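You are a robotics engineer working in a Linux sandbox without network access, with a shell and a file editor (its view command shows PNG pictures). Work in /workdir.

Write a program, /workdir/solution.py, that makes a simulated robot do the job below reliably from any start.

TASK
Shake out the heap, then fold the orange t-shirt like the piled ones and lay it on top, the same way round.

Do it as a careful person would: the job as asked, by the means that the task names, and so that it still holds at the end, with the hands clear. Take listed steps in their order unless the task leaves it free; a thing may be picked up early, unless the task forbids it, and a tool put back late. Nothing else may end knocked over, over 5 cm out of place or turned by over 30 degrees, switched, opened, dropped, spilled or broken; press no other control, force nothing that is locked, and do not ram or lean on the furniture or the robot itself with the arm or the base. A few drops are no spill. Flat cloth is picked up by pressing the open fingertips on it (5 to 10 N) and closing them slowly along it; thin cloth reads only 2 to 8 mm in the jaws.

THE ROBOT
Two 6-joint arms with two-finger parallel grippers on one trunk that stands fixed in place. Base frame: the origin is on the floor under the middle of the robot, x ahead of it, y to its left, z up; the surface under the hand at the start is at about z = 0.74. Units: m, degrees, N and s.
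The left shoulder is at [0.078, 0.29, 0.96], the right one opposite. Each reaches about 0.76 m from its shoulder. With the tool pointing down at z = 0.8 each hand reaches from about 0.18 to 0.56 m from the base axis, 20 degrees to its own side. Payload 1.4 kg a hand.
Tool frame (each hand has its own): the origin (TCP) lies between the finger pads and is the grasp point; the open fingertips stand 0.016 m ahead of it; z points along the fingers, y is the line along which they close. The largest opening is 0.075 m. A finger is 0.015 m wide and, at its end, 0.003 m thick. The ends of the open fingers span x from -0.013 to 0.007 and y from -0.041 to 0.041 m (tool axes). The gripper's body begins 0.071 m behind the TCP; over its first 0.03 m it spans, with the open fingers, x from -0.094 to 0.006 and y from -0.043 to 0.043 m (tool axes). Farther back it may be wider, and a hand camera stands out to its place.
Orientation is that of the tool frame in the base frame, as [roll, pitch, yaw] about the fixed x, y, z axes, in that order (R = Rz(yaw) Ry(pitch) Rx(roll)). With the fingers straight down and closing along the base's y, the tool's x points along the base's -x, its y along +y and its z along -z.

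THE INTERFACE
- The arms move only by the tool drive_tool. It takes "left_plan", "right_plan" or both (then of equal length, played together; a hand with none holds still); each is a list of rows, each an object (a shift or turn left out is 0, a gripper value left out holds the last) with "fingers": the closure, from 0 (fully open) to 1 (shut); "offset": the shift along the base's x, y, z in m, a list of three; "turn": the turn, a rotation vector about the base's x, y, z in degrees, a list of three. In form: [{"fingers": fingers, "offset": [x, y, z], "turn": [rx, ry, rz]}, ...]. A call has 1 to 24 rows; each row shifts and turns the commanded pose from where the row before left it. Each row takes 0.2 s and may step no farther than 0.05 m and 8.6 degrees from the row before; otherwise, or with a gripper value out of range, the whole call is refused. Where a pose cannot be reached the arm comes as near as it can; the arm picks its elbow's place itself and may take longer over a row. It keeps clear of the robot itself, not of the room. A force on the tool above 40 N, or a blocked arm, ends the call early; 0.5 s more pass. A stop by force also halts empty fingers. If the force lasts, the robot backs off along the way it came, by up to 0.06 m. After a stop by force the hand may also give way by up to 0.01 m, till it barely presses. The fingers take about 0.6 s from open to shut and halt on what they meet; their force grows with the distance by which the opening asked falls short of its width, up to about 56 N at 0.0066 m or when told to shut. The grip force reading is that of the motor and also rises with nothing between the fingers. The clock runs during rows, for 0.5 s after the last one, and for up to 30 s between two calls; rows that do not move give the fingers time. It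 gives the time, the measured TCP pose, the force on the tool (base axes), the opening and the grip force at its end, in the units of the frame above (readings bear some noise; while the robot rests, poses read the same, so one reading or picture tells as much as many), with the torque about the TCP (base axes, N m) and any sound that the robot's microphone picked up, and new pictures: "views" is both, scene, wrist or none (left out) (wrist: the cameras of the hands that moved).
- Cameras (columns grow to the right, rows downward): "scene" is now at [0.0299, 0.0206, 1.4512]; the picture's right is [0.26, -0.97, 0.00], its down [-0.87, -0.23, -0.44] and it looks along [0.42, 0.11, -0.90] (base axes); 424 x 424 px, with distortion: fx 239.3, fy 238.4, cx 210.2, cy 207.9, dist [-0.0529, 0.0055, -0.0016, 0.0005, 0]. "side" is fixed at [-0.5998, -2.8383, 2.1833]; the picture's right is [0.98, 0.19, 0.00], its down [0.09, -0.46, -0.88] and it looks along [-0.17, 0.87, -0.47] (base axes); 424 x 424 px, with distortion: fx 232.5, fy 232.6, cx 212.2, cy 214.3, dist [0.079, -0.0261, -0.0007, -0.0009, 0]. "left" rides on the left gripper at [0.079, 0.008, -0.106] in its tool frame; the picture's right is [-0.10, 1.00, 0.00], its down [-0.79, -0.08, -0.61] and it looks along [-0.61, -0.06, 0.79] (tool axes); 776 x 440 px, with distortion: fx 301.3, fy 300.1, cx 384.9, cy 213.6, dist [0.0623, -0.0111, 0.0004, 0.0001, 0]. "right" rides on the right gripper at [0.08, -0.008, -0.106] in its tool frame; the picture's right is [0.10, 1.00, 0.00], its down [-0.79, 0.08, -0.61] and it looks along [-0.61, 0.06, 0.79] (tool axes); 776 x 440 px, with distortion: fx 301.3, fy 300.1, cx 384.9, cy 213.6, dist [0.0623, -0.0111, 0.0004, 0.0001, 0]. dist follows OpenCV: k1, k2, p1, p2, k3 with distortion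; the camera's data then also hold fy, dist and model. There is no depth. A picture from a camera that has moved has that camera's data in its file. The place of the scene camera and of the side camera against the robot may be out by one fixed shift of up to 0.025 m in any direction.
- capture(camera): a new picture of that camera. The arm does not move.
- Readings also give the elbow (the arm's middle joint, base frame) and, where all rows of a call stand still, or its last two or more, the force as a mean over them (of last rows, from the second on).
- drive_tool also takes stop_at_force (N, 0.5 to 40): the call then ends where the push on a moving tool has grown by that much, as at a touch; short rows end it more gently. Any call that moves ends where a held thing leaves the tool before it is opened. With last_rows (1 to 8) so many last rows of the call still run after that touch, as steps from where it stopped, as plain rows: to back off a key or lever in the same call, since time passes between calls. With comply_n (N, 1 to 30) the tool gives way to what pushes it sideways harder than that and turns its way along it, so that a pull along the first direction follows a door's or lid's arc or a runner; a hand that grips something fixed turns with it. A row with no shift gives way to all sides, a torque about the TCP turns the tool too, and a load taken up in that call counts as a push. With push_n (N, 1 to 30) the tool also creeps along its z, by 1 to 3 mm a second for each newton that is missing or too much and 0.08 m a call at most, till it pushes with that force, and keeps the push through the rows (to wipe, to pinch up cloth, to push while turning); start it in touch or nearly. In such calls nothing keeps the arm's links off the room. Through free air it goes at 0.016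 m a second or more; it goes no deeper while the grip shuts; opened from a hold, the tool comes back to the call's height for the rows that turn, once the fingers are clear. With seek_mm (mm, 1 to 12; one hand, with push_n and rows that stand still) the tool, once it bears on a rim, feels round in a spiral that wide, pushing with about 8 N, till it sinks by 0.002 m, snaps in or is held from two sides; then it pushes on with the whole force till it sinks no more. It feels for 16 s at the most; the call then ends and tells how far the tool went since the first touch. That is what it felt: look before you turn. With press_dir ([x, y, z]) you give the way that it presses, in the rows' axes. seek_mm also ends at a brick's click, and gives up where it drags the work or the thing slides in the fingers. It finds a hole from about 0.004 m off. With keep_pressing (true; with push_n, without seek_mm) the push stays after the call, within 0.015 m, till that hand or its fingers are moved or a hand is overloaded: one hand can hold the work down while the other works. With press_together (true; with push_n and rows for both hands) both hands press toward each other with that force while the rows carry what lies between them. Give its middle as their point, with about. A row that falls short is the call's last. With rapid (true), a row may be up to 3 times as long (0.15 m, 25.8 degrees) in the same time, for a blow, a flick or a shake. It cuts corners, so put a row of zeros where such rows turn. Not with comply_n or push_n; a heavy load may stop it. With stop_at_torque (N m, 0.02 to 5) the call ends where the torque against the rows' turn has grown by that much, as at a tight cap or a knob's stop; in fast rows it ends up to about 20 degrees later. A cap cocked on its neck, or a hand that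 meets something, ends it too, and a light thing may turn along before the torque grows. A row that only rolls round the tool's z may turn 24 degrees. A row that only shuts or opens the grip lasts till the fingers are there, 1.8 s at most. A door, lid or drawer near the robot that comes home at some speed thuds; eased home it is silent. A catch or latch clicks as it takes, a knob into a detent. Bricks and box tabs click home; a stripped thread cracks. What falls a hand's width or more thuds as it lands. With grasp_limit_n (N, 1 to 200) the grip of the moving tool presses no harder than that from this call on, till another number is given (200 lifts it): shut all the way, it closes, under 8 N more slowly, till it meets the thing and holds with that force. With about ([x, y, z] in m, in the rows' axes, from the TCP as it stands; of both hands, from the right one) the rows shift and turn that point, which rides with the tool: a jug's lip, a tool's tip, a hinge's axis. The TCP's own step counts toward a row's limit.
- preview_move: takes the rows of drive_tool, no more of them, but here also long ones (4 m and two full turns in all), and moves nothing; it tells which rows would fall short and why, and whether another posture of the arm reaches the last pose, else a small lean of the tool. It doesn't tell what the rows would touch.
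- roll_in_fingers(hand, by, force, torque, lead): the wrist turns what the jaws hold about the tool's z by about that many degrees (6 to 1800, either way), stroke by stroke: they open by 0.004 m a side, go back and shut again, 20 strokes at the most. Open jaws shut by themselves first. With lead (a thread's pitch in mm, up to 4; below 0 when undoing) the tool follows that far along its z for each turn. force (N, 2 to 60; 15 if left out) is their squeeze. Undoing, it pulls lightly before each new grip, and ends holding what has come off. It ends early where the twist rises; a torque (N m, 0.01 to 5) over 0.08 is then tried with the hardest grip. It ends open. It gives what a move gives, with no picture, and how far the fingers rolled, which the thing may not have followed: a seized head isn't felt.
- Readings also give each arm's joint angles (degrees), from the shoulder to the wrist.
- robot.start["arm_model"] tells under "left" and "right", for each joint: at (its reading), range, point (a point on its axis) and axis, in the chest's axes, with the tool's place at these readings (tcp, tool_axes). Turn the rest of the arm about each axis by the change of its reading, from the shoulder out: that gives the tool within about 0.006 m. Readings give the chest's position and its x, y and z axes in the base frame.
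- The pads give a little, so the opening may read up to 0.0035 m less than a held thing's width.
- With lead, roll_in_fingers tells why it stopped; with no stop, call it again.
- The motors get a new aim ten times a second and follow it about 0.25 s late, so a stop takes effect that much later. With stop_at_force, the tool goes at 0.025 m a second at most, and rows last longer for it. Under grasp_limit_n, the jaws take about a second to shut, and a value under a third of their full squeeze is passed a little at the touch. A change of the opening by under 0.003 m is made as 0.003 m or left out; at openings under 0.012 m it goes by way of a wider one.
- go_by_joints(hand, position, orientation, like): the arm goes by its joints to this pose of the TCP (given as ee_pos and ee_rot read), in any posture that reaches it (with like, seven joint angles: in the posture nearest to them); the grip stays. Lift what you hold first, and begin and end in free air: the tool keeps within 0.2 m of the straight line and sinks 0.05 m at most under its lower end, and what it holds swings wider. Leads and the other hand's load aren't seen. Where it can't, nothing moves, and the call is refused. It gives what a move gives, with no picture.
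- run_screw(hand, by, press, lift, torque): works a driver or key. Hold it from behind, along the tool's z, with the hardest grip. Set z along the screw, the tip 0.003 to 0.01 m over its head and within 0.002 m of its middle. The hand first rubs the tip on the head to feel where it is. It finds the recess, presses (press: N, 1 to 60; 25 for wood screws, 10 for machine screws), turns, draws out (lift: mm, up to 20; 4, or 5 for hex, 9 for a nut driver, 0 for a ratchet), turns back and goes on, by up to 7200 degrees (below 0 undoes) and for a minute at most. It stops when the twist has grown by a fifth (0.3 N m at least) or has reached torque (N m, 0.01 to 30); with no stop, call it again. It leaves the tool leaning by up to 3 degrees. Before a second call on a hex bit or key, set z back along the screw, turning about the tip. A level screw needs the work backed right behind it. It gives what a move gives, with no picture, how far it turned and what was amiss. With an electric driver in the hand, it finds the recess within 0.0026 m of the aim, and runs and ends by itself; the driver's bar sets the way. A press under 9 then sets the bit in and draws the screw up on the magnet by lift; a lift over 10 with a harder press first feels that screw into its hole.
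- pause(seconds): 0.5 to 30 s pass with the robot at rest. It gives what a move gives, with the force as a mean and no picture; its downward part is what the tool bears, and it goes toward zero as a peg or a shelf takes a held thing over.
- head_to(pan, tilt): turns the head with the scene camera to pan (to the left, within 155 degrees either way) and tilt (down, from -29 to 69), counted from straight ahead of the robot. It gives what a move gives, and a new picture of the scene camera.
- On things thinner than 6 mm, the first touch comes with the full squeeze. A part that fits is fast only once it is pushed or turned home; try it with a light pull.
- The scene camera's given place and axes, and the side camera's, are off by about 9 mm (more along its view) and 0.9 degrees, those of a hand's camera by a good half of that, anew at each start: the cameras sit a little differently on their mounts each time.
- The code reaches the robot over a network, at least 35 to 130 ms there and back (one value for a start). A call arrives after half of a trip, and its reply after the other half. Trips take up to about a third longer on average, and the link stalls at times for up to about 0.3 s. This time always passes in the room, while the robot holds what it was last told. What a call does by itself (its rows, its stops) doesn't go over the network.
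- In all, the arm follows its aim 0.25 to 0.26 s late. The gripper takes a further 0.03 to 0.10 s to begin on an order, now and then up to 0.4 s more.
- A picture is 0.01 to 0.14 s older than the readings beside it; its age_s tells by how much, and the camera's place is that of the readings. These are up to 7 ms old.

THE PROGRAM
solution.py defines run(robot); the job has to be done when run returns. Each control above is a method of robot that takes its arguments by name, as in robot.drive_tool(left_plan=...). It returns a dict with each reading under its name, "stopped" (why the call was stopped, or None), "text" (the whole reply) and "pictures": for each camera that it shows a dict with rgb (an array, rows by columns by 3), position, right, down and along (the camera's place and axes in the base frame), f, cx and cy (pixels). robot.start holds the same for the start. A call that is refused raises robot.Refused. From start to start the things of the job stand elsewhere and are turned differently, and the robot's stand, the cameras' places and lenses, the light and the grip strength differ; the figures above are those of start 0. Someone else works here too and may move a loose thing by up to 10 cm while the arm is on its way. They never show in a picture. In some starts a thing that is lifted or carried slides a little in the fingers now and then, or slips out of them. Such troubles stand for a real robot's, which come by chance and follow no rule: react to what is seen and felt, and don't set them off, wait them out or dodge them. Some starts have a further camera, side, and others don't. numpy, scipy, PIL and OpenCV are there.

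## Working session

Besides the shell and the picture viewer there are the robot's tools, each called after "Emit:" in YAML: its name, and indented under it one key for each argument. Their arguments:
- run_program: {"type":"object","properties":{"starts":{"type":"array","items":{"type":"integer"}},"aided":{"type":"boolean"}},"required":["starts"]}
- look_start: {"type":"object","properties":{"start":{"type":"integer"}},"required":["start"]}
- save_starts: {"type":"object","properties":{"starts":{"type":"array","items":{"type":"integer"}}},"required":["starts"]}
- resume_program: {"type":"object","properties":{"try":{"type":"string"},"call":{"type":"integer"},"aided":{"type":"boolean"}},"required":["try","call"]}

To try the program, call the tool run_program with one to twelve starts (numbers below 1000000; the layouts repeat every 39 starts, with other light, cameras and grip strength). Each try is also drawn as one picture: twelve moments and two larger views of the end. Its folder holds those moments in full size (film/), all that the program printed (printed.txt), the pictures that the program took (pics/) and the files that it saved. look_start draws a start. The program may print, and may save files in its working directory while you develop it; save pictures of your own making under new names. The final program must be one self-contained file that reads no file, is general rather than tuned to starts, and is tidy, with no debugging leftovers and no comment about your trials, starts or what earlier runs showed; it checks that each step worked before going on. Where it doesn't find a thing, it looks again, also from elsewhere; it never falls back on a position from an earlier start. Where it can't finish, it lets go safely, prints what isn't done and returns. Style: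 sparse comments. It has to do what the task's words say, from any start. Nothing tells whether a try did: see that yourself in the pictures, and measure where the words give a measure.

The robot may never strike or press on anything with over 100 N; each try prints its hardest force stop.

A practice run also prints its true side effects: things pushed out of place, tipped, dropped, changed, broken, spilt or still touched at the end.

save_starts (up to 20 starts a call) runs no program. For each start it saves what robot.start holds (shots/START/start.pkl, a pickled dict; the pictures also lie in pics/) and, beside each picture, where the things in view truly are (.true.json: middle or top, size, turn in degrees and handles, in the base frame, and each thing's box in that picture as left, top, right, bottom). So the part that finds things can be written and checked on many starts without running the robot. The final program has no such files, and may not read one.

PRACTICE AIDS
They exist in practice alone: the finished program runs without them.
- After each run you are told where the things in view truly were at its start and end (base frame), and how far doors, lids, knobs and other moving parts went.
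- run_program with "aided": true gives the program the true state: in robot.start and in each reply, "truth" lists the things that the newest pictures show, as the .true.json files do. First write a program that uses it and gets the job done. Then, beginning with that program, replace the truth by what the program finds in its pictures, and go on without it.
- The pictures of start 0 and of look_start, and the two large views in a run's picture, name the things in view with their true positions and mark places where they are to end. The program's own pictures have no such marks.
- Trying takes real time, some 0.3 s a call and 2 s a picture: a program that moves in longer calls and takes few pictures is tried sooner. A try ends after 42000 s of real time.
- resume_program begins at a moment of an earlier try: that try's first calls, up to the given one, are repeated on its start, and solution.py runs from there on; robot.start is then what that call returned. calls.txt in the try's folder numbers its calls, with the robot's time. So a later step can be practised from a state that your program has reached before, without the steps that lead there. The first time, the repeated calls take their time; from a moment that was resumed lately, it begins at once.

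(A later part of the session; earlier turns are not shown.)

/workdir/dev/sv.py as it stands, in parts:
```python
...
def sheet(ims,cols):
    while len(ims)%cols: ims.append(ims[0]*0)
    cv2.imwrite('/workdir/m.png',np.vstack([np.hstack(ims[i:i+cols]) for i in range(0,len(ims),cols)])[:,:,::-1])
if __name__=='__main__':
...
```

```bash
cd /workdir && cat > dev/cl.py <<'E'
import sys,glob,cv2,numpy as np
# cl.py cols dirs : end close-ups
ims=[]; cols=int(sys.argv[1])
for d in sys.argv[2:]:
    fs=sorted(glob.glob(d+'/pics/*_right.png'))
    a=cv2.imread(fs[-2])[10:290,235:535][::-1,::-1].copy(); b=cv2.imread(fs[-1])[60:330,190:600][::-1,::-1]; b=cv2.resize(b,(300,198),interpolation=cv2.INTER_AREA)
    cv2.putText(a,d.split('start')[-1],(2,14),0,.5,(0,255,255),1); ims.append(np.vstack([a,b]))
while len(ims)%cols: ims.append(ims[0]*0)
cv2.imwrite('/workdir/m.png',np.vstack([np.hstack(ims[i:i+cols]) for i in range(0,len(ims),cols)]))
E
python3 dev/cl.py 5 runs/020_start{5,44,83,122,19,58,136,47,86,125}; grep -v '^      T' runs/020_start8/log.txt | sed -n '/^025/,$p' | cut -c1-180 | head -14;  grep -E 'see:|halve' runs/020_start97/log.txt | tail -n +4 | cut -c1-220
```

```text
025 look                         t=0/686
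    see: pile (0.403 -0.203 -5.3) area 0.0501 halved (0.398 0.142 -65.8) fold -0.048 slope 0.05 hemtips [0.103, 0.097] neck [131.   2.] open 0.52 top 0.769 hem [[113.0, 120.0], [77
026 stack>take>travel            t=71/690 | l [0.459 0.221 0.85 ] e[3 3 4] F[0 0 1] g0.0298 | r [0.521 0.074 0.851] e[0 0 5] F[-1 -1  0] g0.0295
027 stack>take>pinch             t=72/692 | l [0.471 0.197 0.786] e[4 2 5] F[1 0 2] g0.0449 | r [0.516 0.091 0.792] e[ 5 -6 11] F[-10  -5   1] g0.0446
   !! ['right hand out of reach, approached as far as the arm can: row 2 (row 2: joint 6 at its end (1 is at the shoulder); short by 0.008 m and 1.0 degrees)']
028 stack>take>pinch>press       t=73/715 | l [0.459 0.199 0.751] e[11 -4 24] F[-1  1  5] g0.0446 | r [0.509 0.088 0.749] e[11  9 44] F[-3 -3  2] g0.0446
   !! ['right hand out of reach, approached as far as the arm can: row 5 (row 5: joint 6 at its end (1 is at the shoulder); short by 0.007 m and 1.0 degrees)']
029 stack>take>pinch>press       t=74/734 | l [0.461 0.198 0.748] e[12 -4 22] F[-7  1 14] g0.0446 | r [0.509 0.09  0.747] e[12 10 41] F[-5 -3  7] g0.0446
   !! ['right hand out of reach, approached as far as the arm can: row 3 (row 3: joint 6 at its end (1 is at the shoulder); short by 0.011 m and 2.0 degrees)']
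030 stack>take>pinch>press       t=76/755 | l [0.462 0.198 0.747] e[14 -5 18] F[-6  2 20] g0.0444 | r [0.51  0.091 0.746] e[12 12 40] F[-6 -4 10] g0.0446
   !! ['right hand out of reach, approached as far as the arm can: row 3 (row 3: joint 6 at its end (1 is at the shoulder); short by 0.011 m and 2.0 degrees)']
031 stack>take>pinch>press       t=77/776 | l [0.466 0.196 0.746] e[18 -7 18] F[-7  4 25] g0.0444 | r [0.51  0.092 0.745] e[13 12 39] F[-3 -4 14] g0.0446
   !! ['right hand out of reach, approached as far as the arm can: row 3 (row 3: joint 6 at its end (1 is at the shoulder); short by 0.011 m and 2.0 degrees)']
032 stack>take>pinch             t=78/797 | l [0.467 0.197 0.74 ] e[19 -5 12] F[-5  3 30] g0.0394 | r [0.511 0.094 0.744] e[13 15 37] F[-5 -4 17] g0.0379
    see: pile (0.412 -0.334 -10.5) area 0.0920 spread (0.506 0.063 -26.6) ov 0.873 hem [-0.214, -0.215, -0.217] | pile err [ 3. -3.] 1.5 neck [112.   1.] open 0.95 top 0.770 hem [[-211.0, 126.0], [-214.0, -127.0]]
016 halve>take>travel            t=43/390 | l [0.534 0.204 0.844] e[2 3 2] F[-2  0 -1] g0.0297 | r [ 0.413 -0.04   0.853] e[ 2  0 11] F[1 1 1] g0.0298
017 halve>take>pinch             t=44/391 | l [0.526 0.182 0.783] e[5 4 6] F[-4  1  1] g0.0447 | r [ 0.422 -0.018  0.781] e[-1 -1  4] F[-2 -3  2] g0.0448
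018 halve>take>pinch>press       t=46/413 | l [0.517 0.183 0.744] e[ 9  1 22] F[-3  2  7] g0.0446 | r [ 0.416 -0.023  0.744] e[ 9  7 22] F[-1 -1  8] g0.0447
019 halve>take>pinch             t=48/468 | l [0.522 0.181 0.744] e[14 -1 22] F[-3  1  6] g0.0044 | r [ 0.421 -0.021  0.743] e[14  9 21] F[-1 -2  7] g0.0029
020 halve>carry>carry            t=53/565 | l [ 0.579 -0.04   0.957] e[0 2 2] F[-1  1  0] g0.0029 | r [ 0.381 -0.132  0.954] e[ 1  3 -1] F[2 3 0] g0.0029
021 halve>carry>carry            t=56/641 | l [0.486 0.158 0.759] e[-1  0  2] F[-3  0  3] g0.0029 | r [0.286 0.061 0.761] e[-1 -4  4] F[-4 -7  1] g0.0028
022 halve>let_go                 t=57/663 | l [0.487 0.158 0.76 ] e[1 0 3] F[-1  0  1] g0.0299 | r [0.287 0.063 0.761] e[ 0 -2  4] F[-1 -1  1] g0.0298
023 halve>let_go                 t=59/682 | l [0.5   0.19  0.848] e[-4 -1 -6] F[ 1  0 -3] g0.0299 | r [0.258 0.051 0.853] e[-1 -6 -9] F[ 1  0 -2] g0.0298
    see: pile (0.411 -0.334 -10.9) area 0.0510 | pile err [ 3. -3.] 1.1
```

View /workdir/m.png

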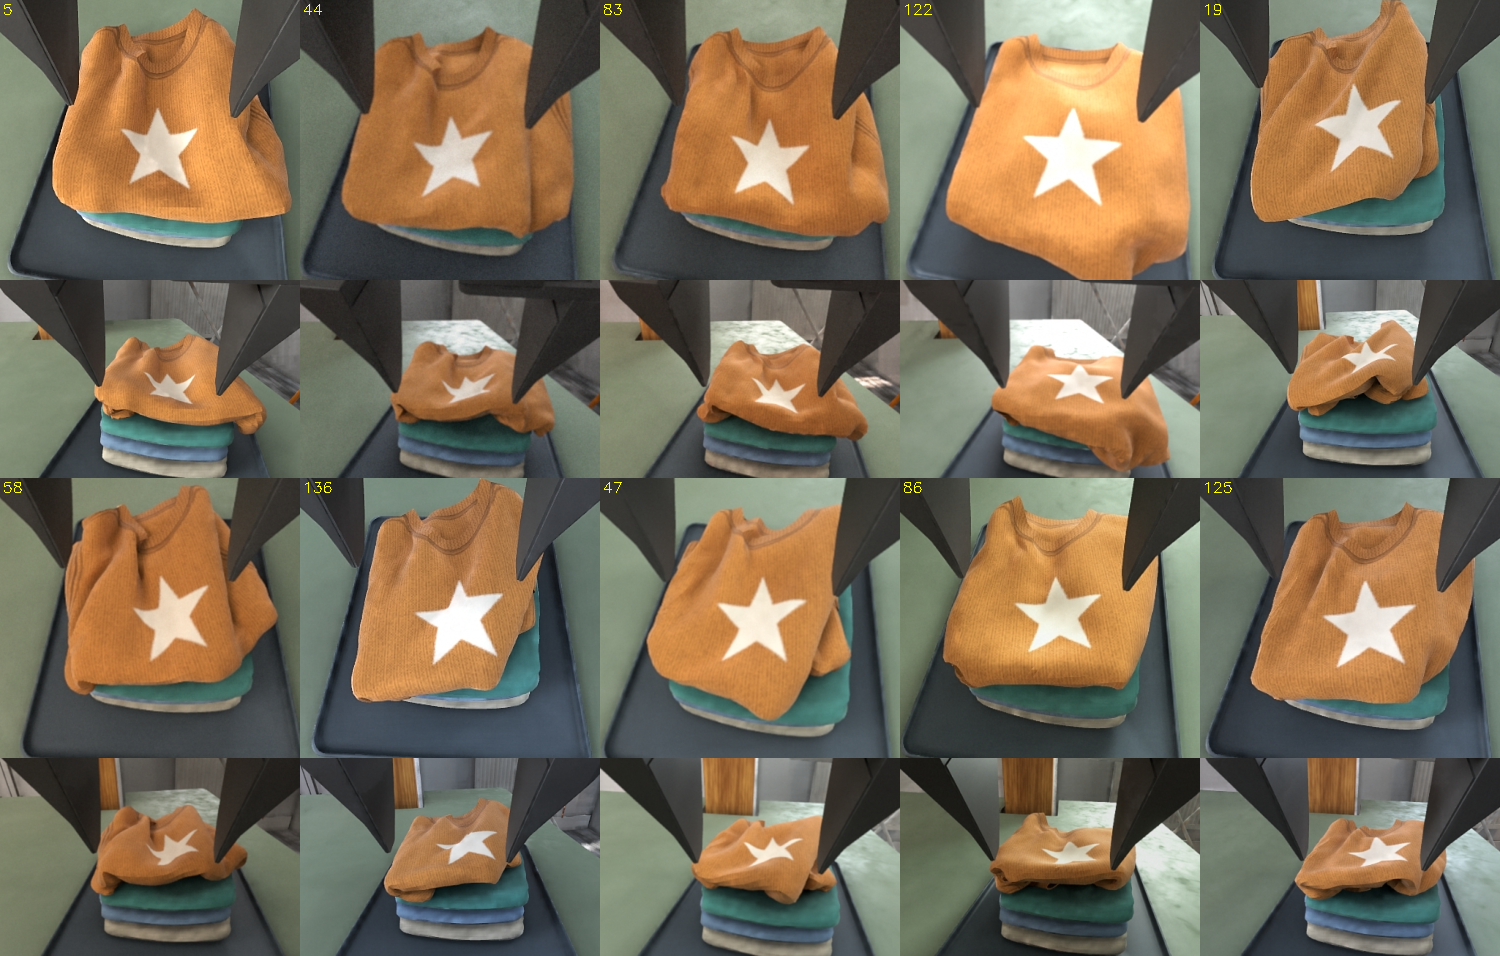

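```bash
cd /workdir/dev; wc -l p*.py; cat p1_base.py p2_arm.py
```

```text
   71 p1_base.py
  228 p2_arm.py
  220 p3_see.py
  192 p4_job.py
  711 total
"""Shakes out the orange t-shirt, folds it like the piled ones and lays it on their pile."""
import copy

import cv2
import numpy as np
from scipy.ndimage import binary_fill_holes
from scipy.optimize import least_squares
from scipy.spatial.distance import cdist
from scipy.spatial.transform import Rotation

HANDS = ('left', 'right')
SIDE = {'left': 1, 'right': -1}
UP = np.array([0., 0., 1.])
TABLE = 0.74
PILE_TOP = 0.804
TIP = 0.016


class Failed(Exception):
    """A step did not work."""


def vec(*values):
    return np.array(values, float)


def dot(a, b):
    return (a * b).sum(-1, keepdims=True)


def unit(degrees):
    return vec(np.cos(np.radians(degrees)), np.sin(np.radians(degrees)), 0)


def turn(degrees):
    return Rotation.from_rotvec(np.array(degrees, float), degrees=True).as_matrix()


def turn_between(start, end):
    return Rotation.from_matrix(end @ start.T).as_rotvec(degrees=True)


def facing(heading, lean=0, tilt=0):
    """Fingers down, closing across the heading; lean swings them ahead, tilt to the left."""
    return turn([0, 0, heading]) @ turn([tilt, 0, 0]) @ turn([0, -lean, 0]) @ np.diag([-1., 1, -1])


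class Frame:
    """A place on the table, with its first axis toward the collar and its second to the left."""

    def __init__(self, x, y, angle):
        self.x, self.y, self.angle = x, y, angle
        self.axes = np.array([unit(angle), unit(angle + 90), UP])

    def __call__(self, along, across, z=0.):
        return self.world(vec(along, across, z))

    def world(self, points):
        return vec(self.x, self.y, 0) + points @ self.axes

    def local(self, points):
        return (points - vec(self.x, self.y, 0)) @ self.axes.T

    def moved(self, along=0., across=0., angle=0.):
        return Frame(*self(along, across)[:2], self.angle + angle)

    def toward(self, other, share):
        return Frame(*(a + (b - a) * share for a, b in
                       ((self.x, other.x), (self.y, other.y), (self.angle, other.angle))))


# ---------------------------------------------------------------- arms

LINKS = (0.264, 0.2522, 0.0739, 0.1825)
KINK = 13.75
JOINT_LOW, JOINT_HIGH = vec(-150, -84, 30, -83, -70, -112), vec(150, 114, 165, 83, 70, 112)
STIFFNESS = vec(80, 78, 80, 15, 12, 12)
RADII = vec(*[.035] * 4, .05, .04, .04, .04, .045, .035, .04, .035, .04, .05, .03, .025)
HAND_BALLS, BULKY = slice(-7, None), [-4, -3, -1]
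TRUNK_FRONT, TRUNK_TOP = 0.175, 0.865
LEEWAY = np.array([(lean, tilt, yaw) for lean in range(-40, 41, 5) for tilt in range(-45, 46, 9)
                   for yaw in range(-30, 31, 10)], float)


class Posture:
    """Joints and covering balls of an arm with its fingertips at tip; takes many attitudes at once."""

    def __init__(self, hand, tip, attitude):
        x, z = attitude[..., 0], attitude[..., 2]
        base = vec(.06, .3 * SIDE[hand], .96)
        wrist = tip - LINKS[3] * z - .044 * x
        out = (wrist - base) * vec(1, 1, 0)
        out /= np.sqrt(dot(out, out))
        across = np.cross(UP, out)
        last = z - across * dot(z, across)
        last /= np.sqrt(dot(last, last))
        normal = np.cross(last, across)
        shoulder, knuckle = base + .02 * out, wrist - LINKS[2] * last
        span = np.sqrt(dot(knuckle - shoulder, knuckle - shoulder))

        def pitch(v):
            return np.arctan2(dot(v, out), v[..., 2:]) % (2 * np.pi)

        bend = (LINKS[0] ** 2 + span ** 2 - LINKS[1] ** 2) / (2 * LINKS[0] * span)
        upper = pitch(knuckle - shoulder) - np.arccos(np.clip(bend, -1, 1))
        elbow = shoulder + LINKS[0] * (out * np.sin(upper) + UP * np.cos(upper))
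        fore = pitch(knuckle - elbow)
        self.joints = vec(0, 0, KINK, -KINK, 0, 0) + np.degrees(np.concatenate(
            [np.arctan2(out[..., 1:2], out[..., :1]), upper, fore - upper, pitch(last) - fore,
             np.arcsin(dot(z, across)), np.arctan2(dot(np.cross(x, normal), z), -dot(normal, x))], -1))
        self.slack = (np.minimum(self.joints - JOINT_LOW, JOINT_HIGH - self.joints).min(-1)
                      - 1e3 * np.maximum(span[..., 0] - LINKS[0] - LINKS[1], 0))
        self.balls = np.stack([
            *(a + (b - a) * t for a, b in ((shoulder, elbow), (elbow, knuckle)) for t in (0, .25, .5, .75)),
            knuckle, wrist + .04 * normal, wrist + .07 * normal, wrist + .035 * z, tip - .13 * z - .044 * x,
            tip - .11 * z - .05 * x, tip - .05 * z, tip - .122 * z + .08 * x], -2)
        self.pivots = [base, shoulder, elbow, knuckle, wrist, wrist]
        self.hinges = [UP, across, across, across, normal, z]


def pose_of(hand, joints):
    out, across = unit(joints[0]), unit(joints[0] + 90)
    upper, fore, last = (out * np.sin(a) + UP * np.cos(a) for a in
                         np.radians(np.cumsum(joints[1:4]) - vec(0, KINK, 0)))
    z = last * np.cos(np.radians(joints[4])) + across * np.sin(np.radians(joints[4]))
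    x = turn(z * joints[5]) @ np.cross(across, last)
    wrist = vec(.06, .3 * SIDE[hand], .96) + .02 * out + vec(*LINKS[:3]) @ np.array([upper, fore, last])
    return wrist + LINKS[3] * z + .044 * x, np.column_stack([x, np.cross(z, x), z])


def pressing(hand, tip, attitude, force):
    """The command under which the soft joints press the fingertips down at tip with that force."""
    arm = Posture(hand, tip, attitude)
    hinges = np.array(arm.hinges)
    levers = np.cross(hinges, tip - np.array(arm.pivots))
    give = levers @ (-force * UP) / STIFFNESS
    return tip + give @ levers, turn(np.degrees(give @ hinges)) @ attitude


def gaps(left, right):
    apart = cdist(left.reshape(-1, 3), right.reshape(-1, 3)).reshape(*left.shape[:2], *right.shape[:2])
    return (apart - RADII[:, None, None] - RADII).min((1, 3))


def attitudes(hand, tip, wish, level, pile):
    """The least costly attitudes near the wished one, with their costs and covering balls."""
    leeway = LEEWAY[LEEWAY[:, 1] == 0] if level else LEEWAY
    options = (turn(np.outer(leeway[:, 2], UP)) @ wish @ turn(np.outer(leeway[:, 0], [0, -1, 0]))
               @ turn(np.outer(leeway[:, 1], [1, 0, 0])))
    arm = Posture(hand, tip, options)
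    bulky = arm.balls[:, BULKY]
    ground = TABLE + .01
    if pile is not None:
        ground = np.where(np.linalg.norm(pile.local(bulky)[..., :2], axis=-1) < .14, PILE_TOP + .01, ground)
    above = (bulky[..., 2] - RADII[BULKY] - ground).min(1)
    off_trunk = (np.hypot(np.maximum(arm.balls[:, HAND_BALLS, 0] - TRUNK_FRONT, 0),
                          np.maximum(arm.balls[:, HAND_BALLS, 2] - TRUNK_TOP, 0)) - RADII[HAND_BALLS]).min(1)
    cost = (leeway ** 2 @ vec(1, 1, 4 if level else 2) + 1e3 * np.maximum(2 - arm.slack, 0)
            + 1e6 * np.maximum(-np.minimum(above, off_trunk), 0))
    best = np.argsort(cost)[:200]
    return cost[best], options[best], arm.balls[best]


def compromise(wish, level=False, pile=None):
    """Keeps the fingertips where wished and turns the hands so that the arms get there: poses and cost."""
    options = [attitudes(hand, *wish[hand], level, pile) for hand in wish]
    total = options[0][0]
    if len(wish) == 2:
        total = total[:, None] + options[1][0] + 2e5 * np.maximum(.036 - gaps(options[0][2], options[1][2]), 0)
    picks = np.unravel_index(total.argmin(), total.shape)
    return {hand: (wish[hand][0], option[1][i]) for hand, option, i in zip(wish, options, picks)}, total.min()


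def arrange(wish, level=False, pile=None):
    return compromise(wish, level, pile)[0]


def shifted(poses, offset):
    return {hand: (tip + (offset[hand] if isinstance(offset, dict) else offset), attitude)
            for hand, (tip, attitude) in poses.items()}


def parted(poses, distance):
    """The poses with each hand that much farther from the other one."""
    line = poses['left'][0] - poses['right'][0]
    return shifted(poses, {hand: line / np.linalg.norm(line) * distance * SIDE[hand] for hand in HANDS})


class Arms:
    """Moves the hands by poses: {hand: (fingertip position, attitude)}."""

    PARKED = {'left': (vec(.25, .52, .96), facing(0, 10)), 'right': (vec(.2, -.58, .98), facing(-40))}

    def __init__(self, robot):
        self.robot, self.reading = robot, robot.start
        self.aim = {hand: self.pose(hand) for hand in HANDS}

    def pose(self, hand):
        attitude = Rotation.from_euler('xyz', self.reading[hand + '_ee_rot'], degrees=True).as_matrix()
        return np.array(self.reading[hand + '_ee_pos']) + TIP * attitude[:, 2], attitude

    def holds(self, hand):
        return .0007 < self.reading[hand + '_finger_gap'] < .02

    def play(self, steps, openings=None, views=None, **options):
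        """Runs one row a step and returns how many steps were left undone."""
        for first in range(0, len(steps), 24):
            plans = {hand + '_plan': [] for hand in steps[0]}
            for i, step in enumerate(steps[first:first + 24], first):
                for hand, (tip, attitude) in step.items():
                    tip0, attitude0 = self.aim[hand]
                    row = {'offset': (tip - tip0 - TIP * (attitude - attitude0)[:, 2]).tolist(),
                           'turn': turn_between(attitude0, attitude).tolist()}
                    if openings is not None:
                        row['fingers'] = float(1 - openings[min(i, len(openings) - 1)] / .075)
                    plans[hand + '_plan'].append(row)
                    self.aim[hand] = tip, attitude
            if views and first + 24 >= len(steps):
                options['views'] = views
            self.reading = self.robot.drive_tool(**plans, **options)
            if self.reading['stopped'] or 'short by' in self.reading['text']:
                self.aim.update({hand: self.pose(hand) for hand in steps[0]})
                return len(steps) - first
        return 0

    def route(self, ways, speed, rate=40):
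        keys = [{hand: self.aim[hand] for hand in ways[0]}, *ways]
        turns = [{h: turn_between(a[h][1], b[h][1]) for h in b} for a, b in zip(keys, ways)]
        times = np.cumsum([0] + [
            max(max(np.linalg.norm(b[h][0] - a[h][0]) / speed, np.linalg.norm(t[h]) / rate, 1e-6) for h in b)
            for a, b, t in zip(keys, ways, turns)])
        steps = []
        for now in np.linspace(0, times[-1], int(times[-1] / .2) + 2)[1:]:
            i = min(np.searchsorted(times, now), len(ways)) - 1
            share = (now - times[i]) / (times[i + 1] - times[i])
            steps.append({h: (tip + (ways[i][h][0] - tip) * share, turn(turns[i][h] * share) @ attitude)
                          for h, (tip, attitude) in keys[i].items()})
        return steps

    def go(self, *ways, speed=.2, rest=0, **options):
        steps = self.route(ways, speed)
        return not self.play(steps + steps[-1:] * rest, **options)

    def travel(self, goal, **options):
        """Goes through free air by even turns of the joints."""
        for _ in range(2):
            ends = {h: (Posture(h, *self.aim[h]).joints, Posture(h, *goal[h]).joints) for h in goal}
            ways = [{h: pose_of(h, a + (b - a) * share) for h, (a, b) in ends.items()}
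                    for share in np.linspace(0, 1, 13)[1:-1]]
            if self.go(*ways, goal, speed=.235, **options):
                return
        raise Failed('the hands could not get to their place')

    def park(self, **options):
        self.travel(self.PARKED, **options)

    def carry(self, *ways, speed=.18, **options):
        """Follows the ways with cloth in both hands, and goes on after a mere hitch."""
        for _ in range(3):
            done = self.go(*ways, speed=speed, **options)
            if not all(map(self.holds, HANDS)):
                raise Failed('the shirt slipped out of the fingers')
            if done:
                return
            distance = [sum(np.linalg.norm(way[h][0] - self.aim[h][0]) for h in HANDS) for way in ways]
            ways = ways[min(np.argmin(distance) + 1, len(ways) - 1):]
        if distance[-1] > .04:
            raise Failed('the hands could not carry the shirt on')

    def press(self, poses, force=6, **options):
        """Lowers the fingertips on to what lies under them and returns the command that presses."""
        poses = dict(poses)
        for _ in range(4):
            aim = {hand: pressing(hand, *pose, force) for hand, pose in poses.items()}
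            self.go(aim, speed=.07, rest=2, **options)
            felt = {h: self.reading.get(h + '_mean force', self.reading[h + '_force'])[2] for h in poses}
            wrong = [hand for hand in poses if not force - 1.5 < felt[hand] < force + 8]
            if not wrong:
                break
            for hand in wrong:
                tip, attitude = poses[hand]
                height = self.pose(hand)[0][2] - (.002 if felt[hand] < force else 0)
                poses[hand] = vec(tip[0], tip[1], height), attitude
        return aim

    def pinch(self, poses, opening):
        """Presses the open fingertips on the cloth and closes them along it."""
        self.go(shifted(poses, UP * .035), openings=[opening])
        aim = self.press(poses)
        self.play([shifted(aim, UP * .0015 * (i % 2)) for i in range(7)],
                  openings=[*np.linspace(opening, .015, 6)[1:], 0])
        return all(map(self.holds, HANDS))

    def let_go(self):
        self.play([self.aim], openings=[.03])
        back = shifted(self.aim, {hand: -.035 * attitude[:, 2] for hand, (_, attitude) in self.aim.items()})
        self.go(arrange(back), arrange(shifted(parted(back, .025), UP * .07)), speed=.12)
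```

```bash
cd /workdir/dev; cat p3_see.py
```

```text
# ---------------------------------------------------------------- sight

def outline(corners, z, step=.005):
    """Points along a closed line of (along, across) corners, and the normals on its left."""
    points, normals = [], []
    for a, b in zip(corners, np.roll(corners, -1, 0)):
        length = np.linalg.norm(b - a)
        count = max(1, int(length / step))
        points += [[*(a + (b - a) * (i + .5) / count), z] for i in range(count)]
        normals += [vec(a[1] - b[1], b[0] - a[0], 0) / length] * count
    return np.array(points), np.array(normals)


def joined(*outlines):
    return tuple(np.vstack(parts) for parts in zip(*outlines))


# The shirt's frame has its origin in the star on the chest.
HEM, NECK, COLLAR = -.219, .125, .141
HALF = [(HEM, .135), (-.015, .135), (-.03, .169), (.045, .216), (.103, .113), (.13, .056), (.141, .047),
        (.129, .025)]
SHIRT = np.array(HALF + [(NECK, 0)] + [(a, -b) for a, b in HALF[::-1]])
STAR = np.array([unit(36 * i)[:2] * (.016 if i % 2 else .04) for i in range(10)])
FOLDED = np.array([(-.083, .062), (-.072, .068), (-.022, .077), (.048, .079), (.066, .075), (.079, .054),
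                   (.089, .048), (.083, .03), (.079, 0), (.081, -.02), (.088, -.037), (.078, -.043),
                   (.075, -.062), (.066, -.073), (.05, -.079), (-.064, -.075), (-.077, -.066),
                   (-.083, -.04), (-.087, 0)])
FLAT_EDGES = joined(outline(SHIRT, TABLE + .004), outline(STAR, TABLE + .007))
CHEST_EDGES = joined([part[outline(SHIRT, 0)[0][:, 0] > .1] for part in outline(SHIRT, TABLE + .008)],
                     outline(STAR, TABLE + .018))
PILE_EDGES = outline(FOLDED, PILE_TOP - .01)
ORANGE, TEAL = 1, -1
CELL = .002
GRID = np.stack(np.meshgrid(np.arange(.13, .75, CELL), np.arange(-.64, .6, CELL), [0.], indexing='ij'),
                -1)[:, :, 0]


class View:
    """A picture with its camera."""

    def __init__(self, picture):
        self.position = np.array(picture['position'], float)
        self.axes = np.array([picture[key] for key in ('right', 'down', 'along')], float).T
        self.focal = vec(picture['f'], picture.get('fy', picture['f']))
        self.centre = vec(picture['cx'], picture['cy'])
        self.lens = picture.get('dist', np.zeros(5))
        self.rgb = cv2.GaussianBlur(picture['rgb'].astype(np.float32), (0, 0), .6) + 3

    def moved(self, change, pivot):
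        view, rotation = copy.copy(self), turn(change[3:])
        view.position = pivot + rotation @ (self.position - pivot) + change[:3]
        view.axes = rotation @ self.axes
        return view

    def project(self, points):
        seen = (points - self.position) @ self.axes
        x, y = np.moveaxis(seen[..., :2] / np.maximum(seen[..., 2:], 1e-3), -1, 0)
        k1, k2, p1, p2 = self.lens[:4]
        r = np.minimum(x * x + y * y, 3)
        gain = 1 + k1 * r + k2 * r * r
        return self.centre + self.focal * np.stack([x * gain + 2 * p1 * x * y + p2 * (r + 2 * x * x),
                                                    y * gain + 2 * p2 * x * y + p1 * (r + 2 * y * y)], -1)

    def sample(self, points):
        pixels = self.project(points).astype(np.float32)
        return cv2.remap(self.rgb, pixels, None, cv2.INTER_LINEAR, borderValue=(np.nan,) * 3)

    def cover(self, colour, z):
        """Over GRID at height z: 1 where the colour shows, -1 where another does, 0 where unseen."""
        rgb = self.sample(GRID + UP * z)
        hue = np.log(rgb[..., 0] / rgb[..., 1])
        return np.nan_to_num(np.sign(hue - .22 if colour == ORANGE else -.37 - hue))

    def edges(self, colour, points, normals, reach):
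        """Where the colour ends along each normal: which were found, their pixels, the pixel normals."""
        offsets = np.linspace(-reach, reach, 41)
        rgb = self.sample(points[:, None] + normals[:, None] * offsets[:, None])
        hue = colour * np.log(rgb[..., 0] / rgb[..., 1])
        level = np.where(hue > (.22 if colour == ORANGE else .37), 1, 0)
        width = int(np.clip(.05 / reach, 2, 8))
        crossing = (level[:, :-2 * width] > level[:, 2 * width:]) & np.isfinite(hue[:, 2 * width:])
        chroma = colour * (rgb[..., 0] - rgb[..., 1])
        drop = np.where(crossing, np.nan_to_num(chroma[:, :-2 * width] - chroma[:, 2 * width:]), 0)
        middle = offsets[width:-width]
        best = middle[(drop * (1 - .5 * np.abs(middle) / reach)).argmax(1)]
        weight = np.maximum(drop, 0) ** 2 * (np.abs(middle - best[:, None]) < .004)
        found = drop.max(1) > 12
        spots = points + normals * ((weight @ middle) / (weight.sum(1) + 1e-9))[:, None]
        pixels = self.project(spots)
        tangent = self.project(spots + np.cross(UP, normals) * 1e-3) - pixels
        return found, pixels[found], (tangent[:, ::-1] * vec(1, -1) / np.sqrt(dot(tangent, tangent)))[found]


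def hand_view(picture, tip, attitude, opening):
    """A hand's view, set right on its mount by the fingertips that it shows, with the fingers blanked."""
    view = View(picture)
    ends = tip + np.outer([-1, 1], attitude[:, 1] * (opening / 2 + .0025)) + attitude[:, 0] * .004
    seen = []
    for column, row in view.project(ends).round().astype(int):
        patch = view.rgb[row - 45:row + 45, column - 35:column + 35]
        behind, finger = patch[:8].reshape(-1, 3), patch[-8:].reshape(-1, 3)
        finger = finger[np.argsort(finger.sum(1))[:100]].mean(0)
        behind = np.median(behind, 0)
        dark = biggest((patch - (behind + finger) / 2) @ (behind - finger) < 0)
        top = dark.any(1).argmax()
        seen.append([column - 35 + np.nonzero(dark[top:top + 3])[1].mean(), row - 45 + top] if top
                    else [np.nan] * 2)
    if np.isfinite(seen).all():
        def misfit(x):
            return np.r_[(view.moved(np.r_[x * .005, 0, 0, 0], tip).project(ends) - seen).ravel(), x]
        fit = least_squares(misfit, np.zeros(3))
        if fit.cost < 15:
            view = view.moved(np.r_[fit.x * .005, 0, 0, 0], tip)
    (left, row), (right, _) = view.project(ends)
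    rows, columns = np.indices(view.rgb.shape[:2])
    view.rgb[rows > row - 14 + .8 * np.maximum(np.maximum(left - 15 - columns, columns - right - 15), 0)] = np.nan
    return view


def biggest(mask):
    count, labels, stats, _ = cv2.connectedComponentsWithStats(mask.astype(np.uint8), connectivity=4)
    return labels == 1 + stats[1:, 4].argmax() if count > 1 else mask


def drawn(corners, frame):
    cells = (frame.world(np.c_[corners, np.zeros(len(corners))]) - GRID[0, 0])[:, 1::-1] / CELL
    mask = np.zeros(GRID.shape[:2], np.uint8)
    return cv2.fillPoly(mask, [np.round(cells * 16).astype(np.int32)], 1, shift=4) > 0


def overlap(a, b):
    return (a & b).sum() / max((a | b).sum(), 1)


def adjust(views, things, reaches=(.02, .012, .008, .006)):
    """Fits cameras and things to the edges seen.

    views: (view, pivot, spread of its six errors); things: (colour, edges, frame).
    """
    def state(x):
        cameras, places = x[:6 * len(views)].reshape(-1, 6), x[6 * len(views):].reshape(-1, 3)
        return ([view.moved(c * spread, pivot) for (view, pivot, spread), c in zip(views, cameras)],
                [frame.moved(*(p * vec(.03, .03, 10))) for (_, _, frame), p in zip(things, places)])

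    def misfit(x):
        cameras, frames = state(x)
        return np.concatenate([x] + [
            dot(cameras[i].project(frames[j].world(things[j][1][0][found])) - pixels, normals)[:, 0]
            * 200 / cameras[i].rgb.shape[1] for i, j, (found, pixels, normals) in matches])

    x = np.zeros(6 * len(views) + 3 * len(things))
    for reach in reaches:
        cameras, frames = state(x)
        matches = [(i, j, camera.edges(colour, frames[j].world(points), normals @ frames[j].axes, reach))
                   for i, camera in enumerate(cameras) for j, (colour, (points, normals), _) in enumerate(things)]
        x = least_squares(misfit, x, loss='soft_l1', xtol=1e-3, max_nfev=12).x
    return state(x)


def locate(view, colour, edges, frame):
    return adjust([(view, view.position, np.zeros(6))], [(colour, edges, frame)])[1][0]


def best_turn(mask, corners, middle):
    angle = max(range(-180, 180, 4), key=lambda a: overlap(mask, drawn(corners, Frame(*middle[:2], a))))
    return Frame(*middle[:2], angle)


def find_pile(view):
    top = biggest(view.cover(TEAL, PILE_TOP - .01) > 0)
    if not .018 < top.sum() * CELL ** 2 < .032:
        return None
    rough = best_turn(top, FOLDED, GRID[top].mean(0))
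    fits = [locate(view, TEAL, PILE_EDGES, rough.moved(angle=angle)) for angle in (0, 90, 180, -90)]
    pile = max(fits, key=lambda frame: overlap(top, drawn(FOLDED, frame)))
    return Frame(pile.x, pile.y, (pile.angle + 180) % 360 - 180)


class Shirt:
    """What a view shows of the shirt on the table."""

    def __init__(self, view):
        self.view = view
        cloth = biggest(view.cover(ORANGE, TABLE + .007) > 0)
        self.mask = binary_fill_holes(cloth)
        self.area = self.mask.sum() * CELL ** 2
        star = biggest(self.mask & ~cloth)
        self.star = GRID[star].mean(0) if .0009 < star.sum() * CELL ** 2 < .003 else None

    def spread(self):
        """Its frame if it lies open with the front up."""
        if self.star is None:
            return None
        frame = locate(self.view, ORANGE, FLAT_EDGES, best_turn(self.mask, SHIRT, self.star))
        return frame if overlap(self.mask, drawn(SHIRT, frame)) > .75 else None

    def reach(self, frame, across, sign):
        """How far the cloth goes toward the collar (sign 1) or the hem (sign -1) on that line."""
        cells = frame.local(GRID[self.mask])
        along = cells[np.abs(cells[:, 1] - across) < .008, 0] * sign
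        return sign * np.percentile(along, 99.5) if len(along) else 0.

    def halved(self):
        """Its frame and the place of the fold on its first axis, if it lies in half with the chest up."""
        if self.star is None or not .03 < self.area < .065:
            return None
        rough = best_turn(self.mask, np.c_[np.maximum(SHIRT[:, 0], -.05), np.clip(SHIRT[:, 1], -.17, .17)], self.star)
        frame = locate(self.view, ORANGE, CHEST_EDGES, rough)
        across = np.linspace(-.09, .09, 7)
        slope, fold = np.polyfit(across, [self.reach(frame, a, -1) for a in across], 1)
        return frame, fold, slope


def offset_between(scene, hand, colour, z):
    """How far the hand's view puts a thing from where the scene's view does."""
    a, b = (view.cover(colour, z).astype(np.float32) for view in (scene, hand))
    score = cv2.matchTemplate(a, b[35:-35, 35:-35], cv2.TM_CCORR)
    return vec(*(35 - np.array(np.unravel_index(score.argmax(), score.shape))) * CELL, 0)
```

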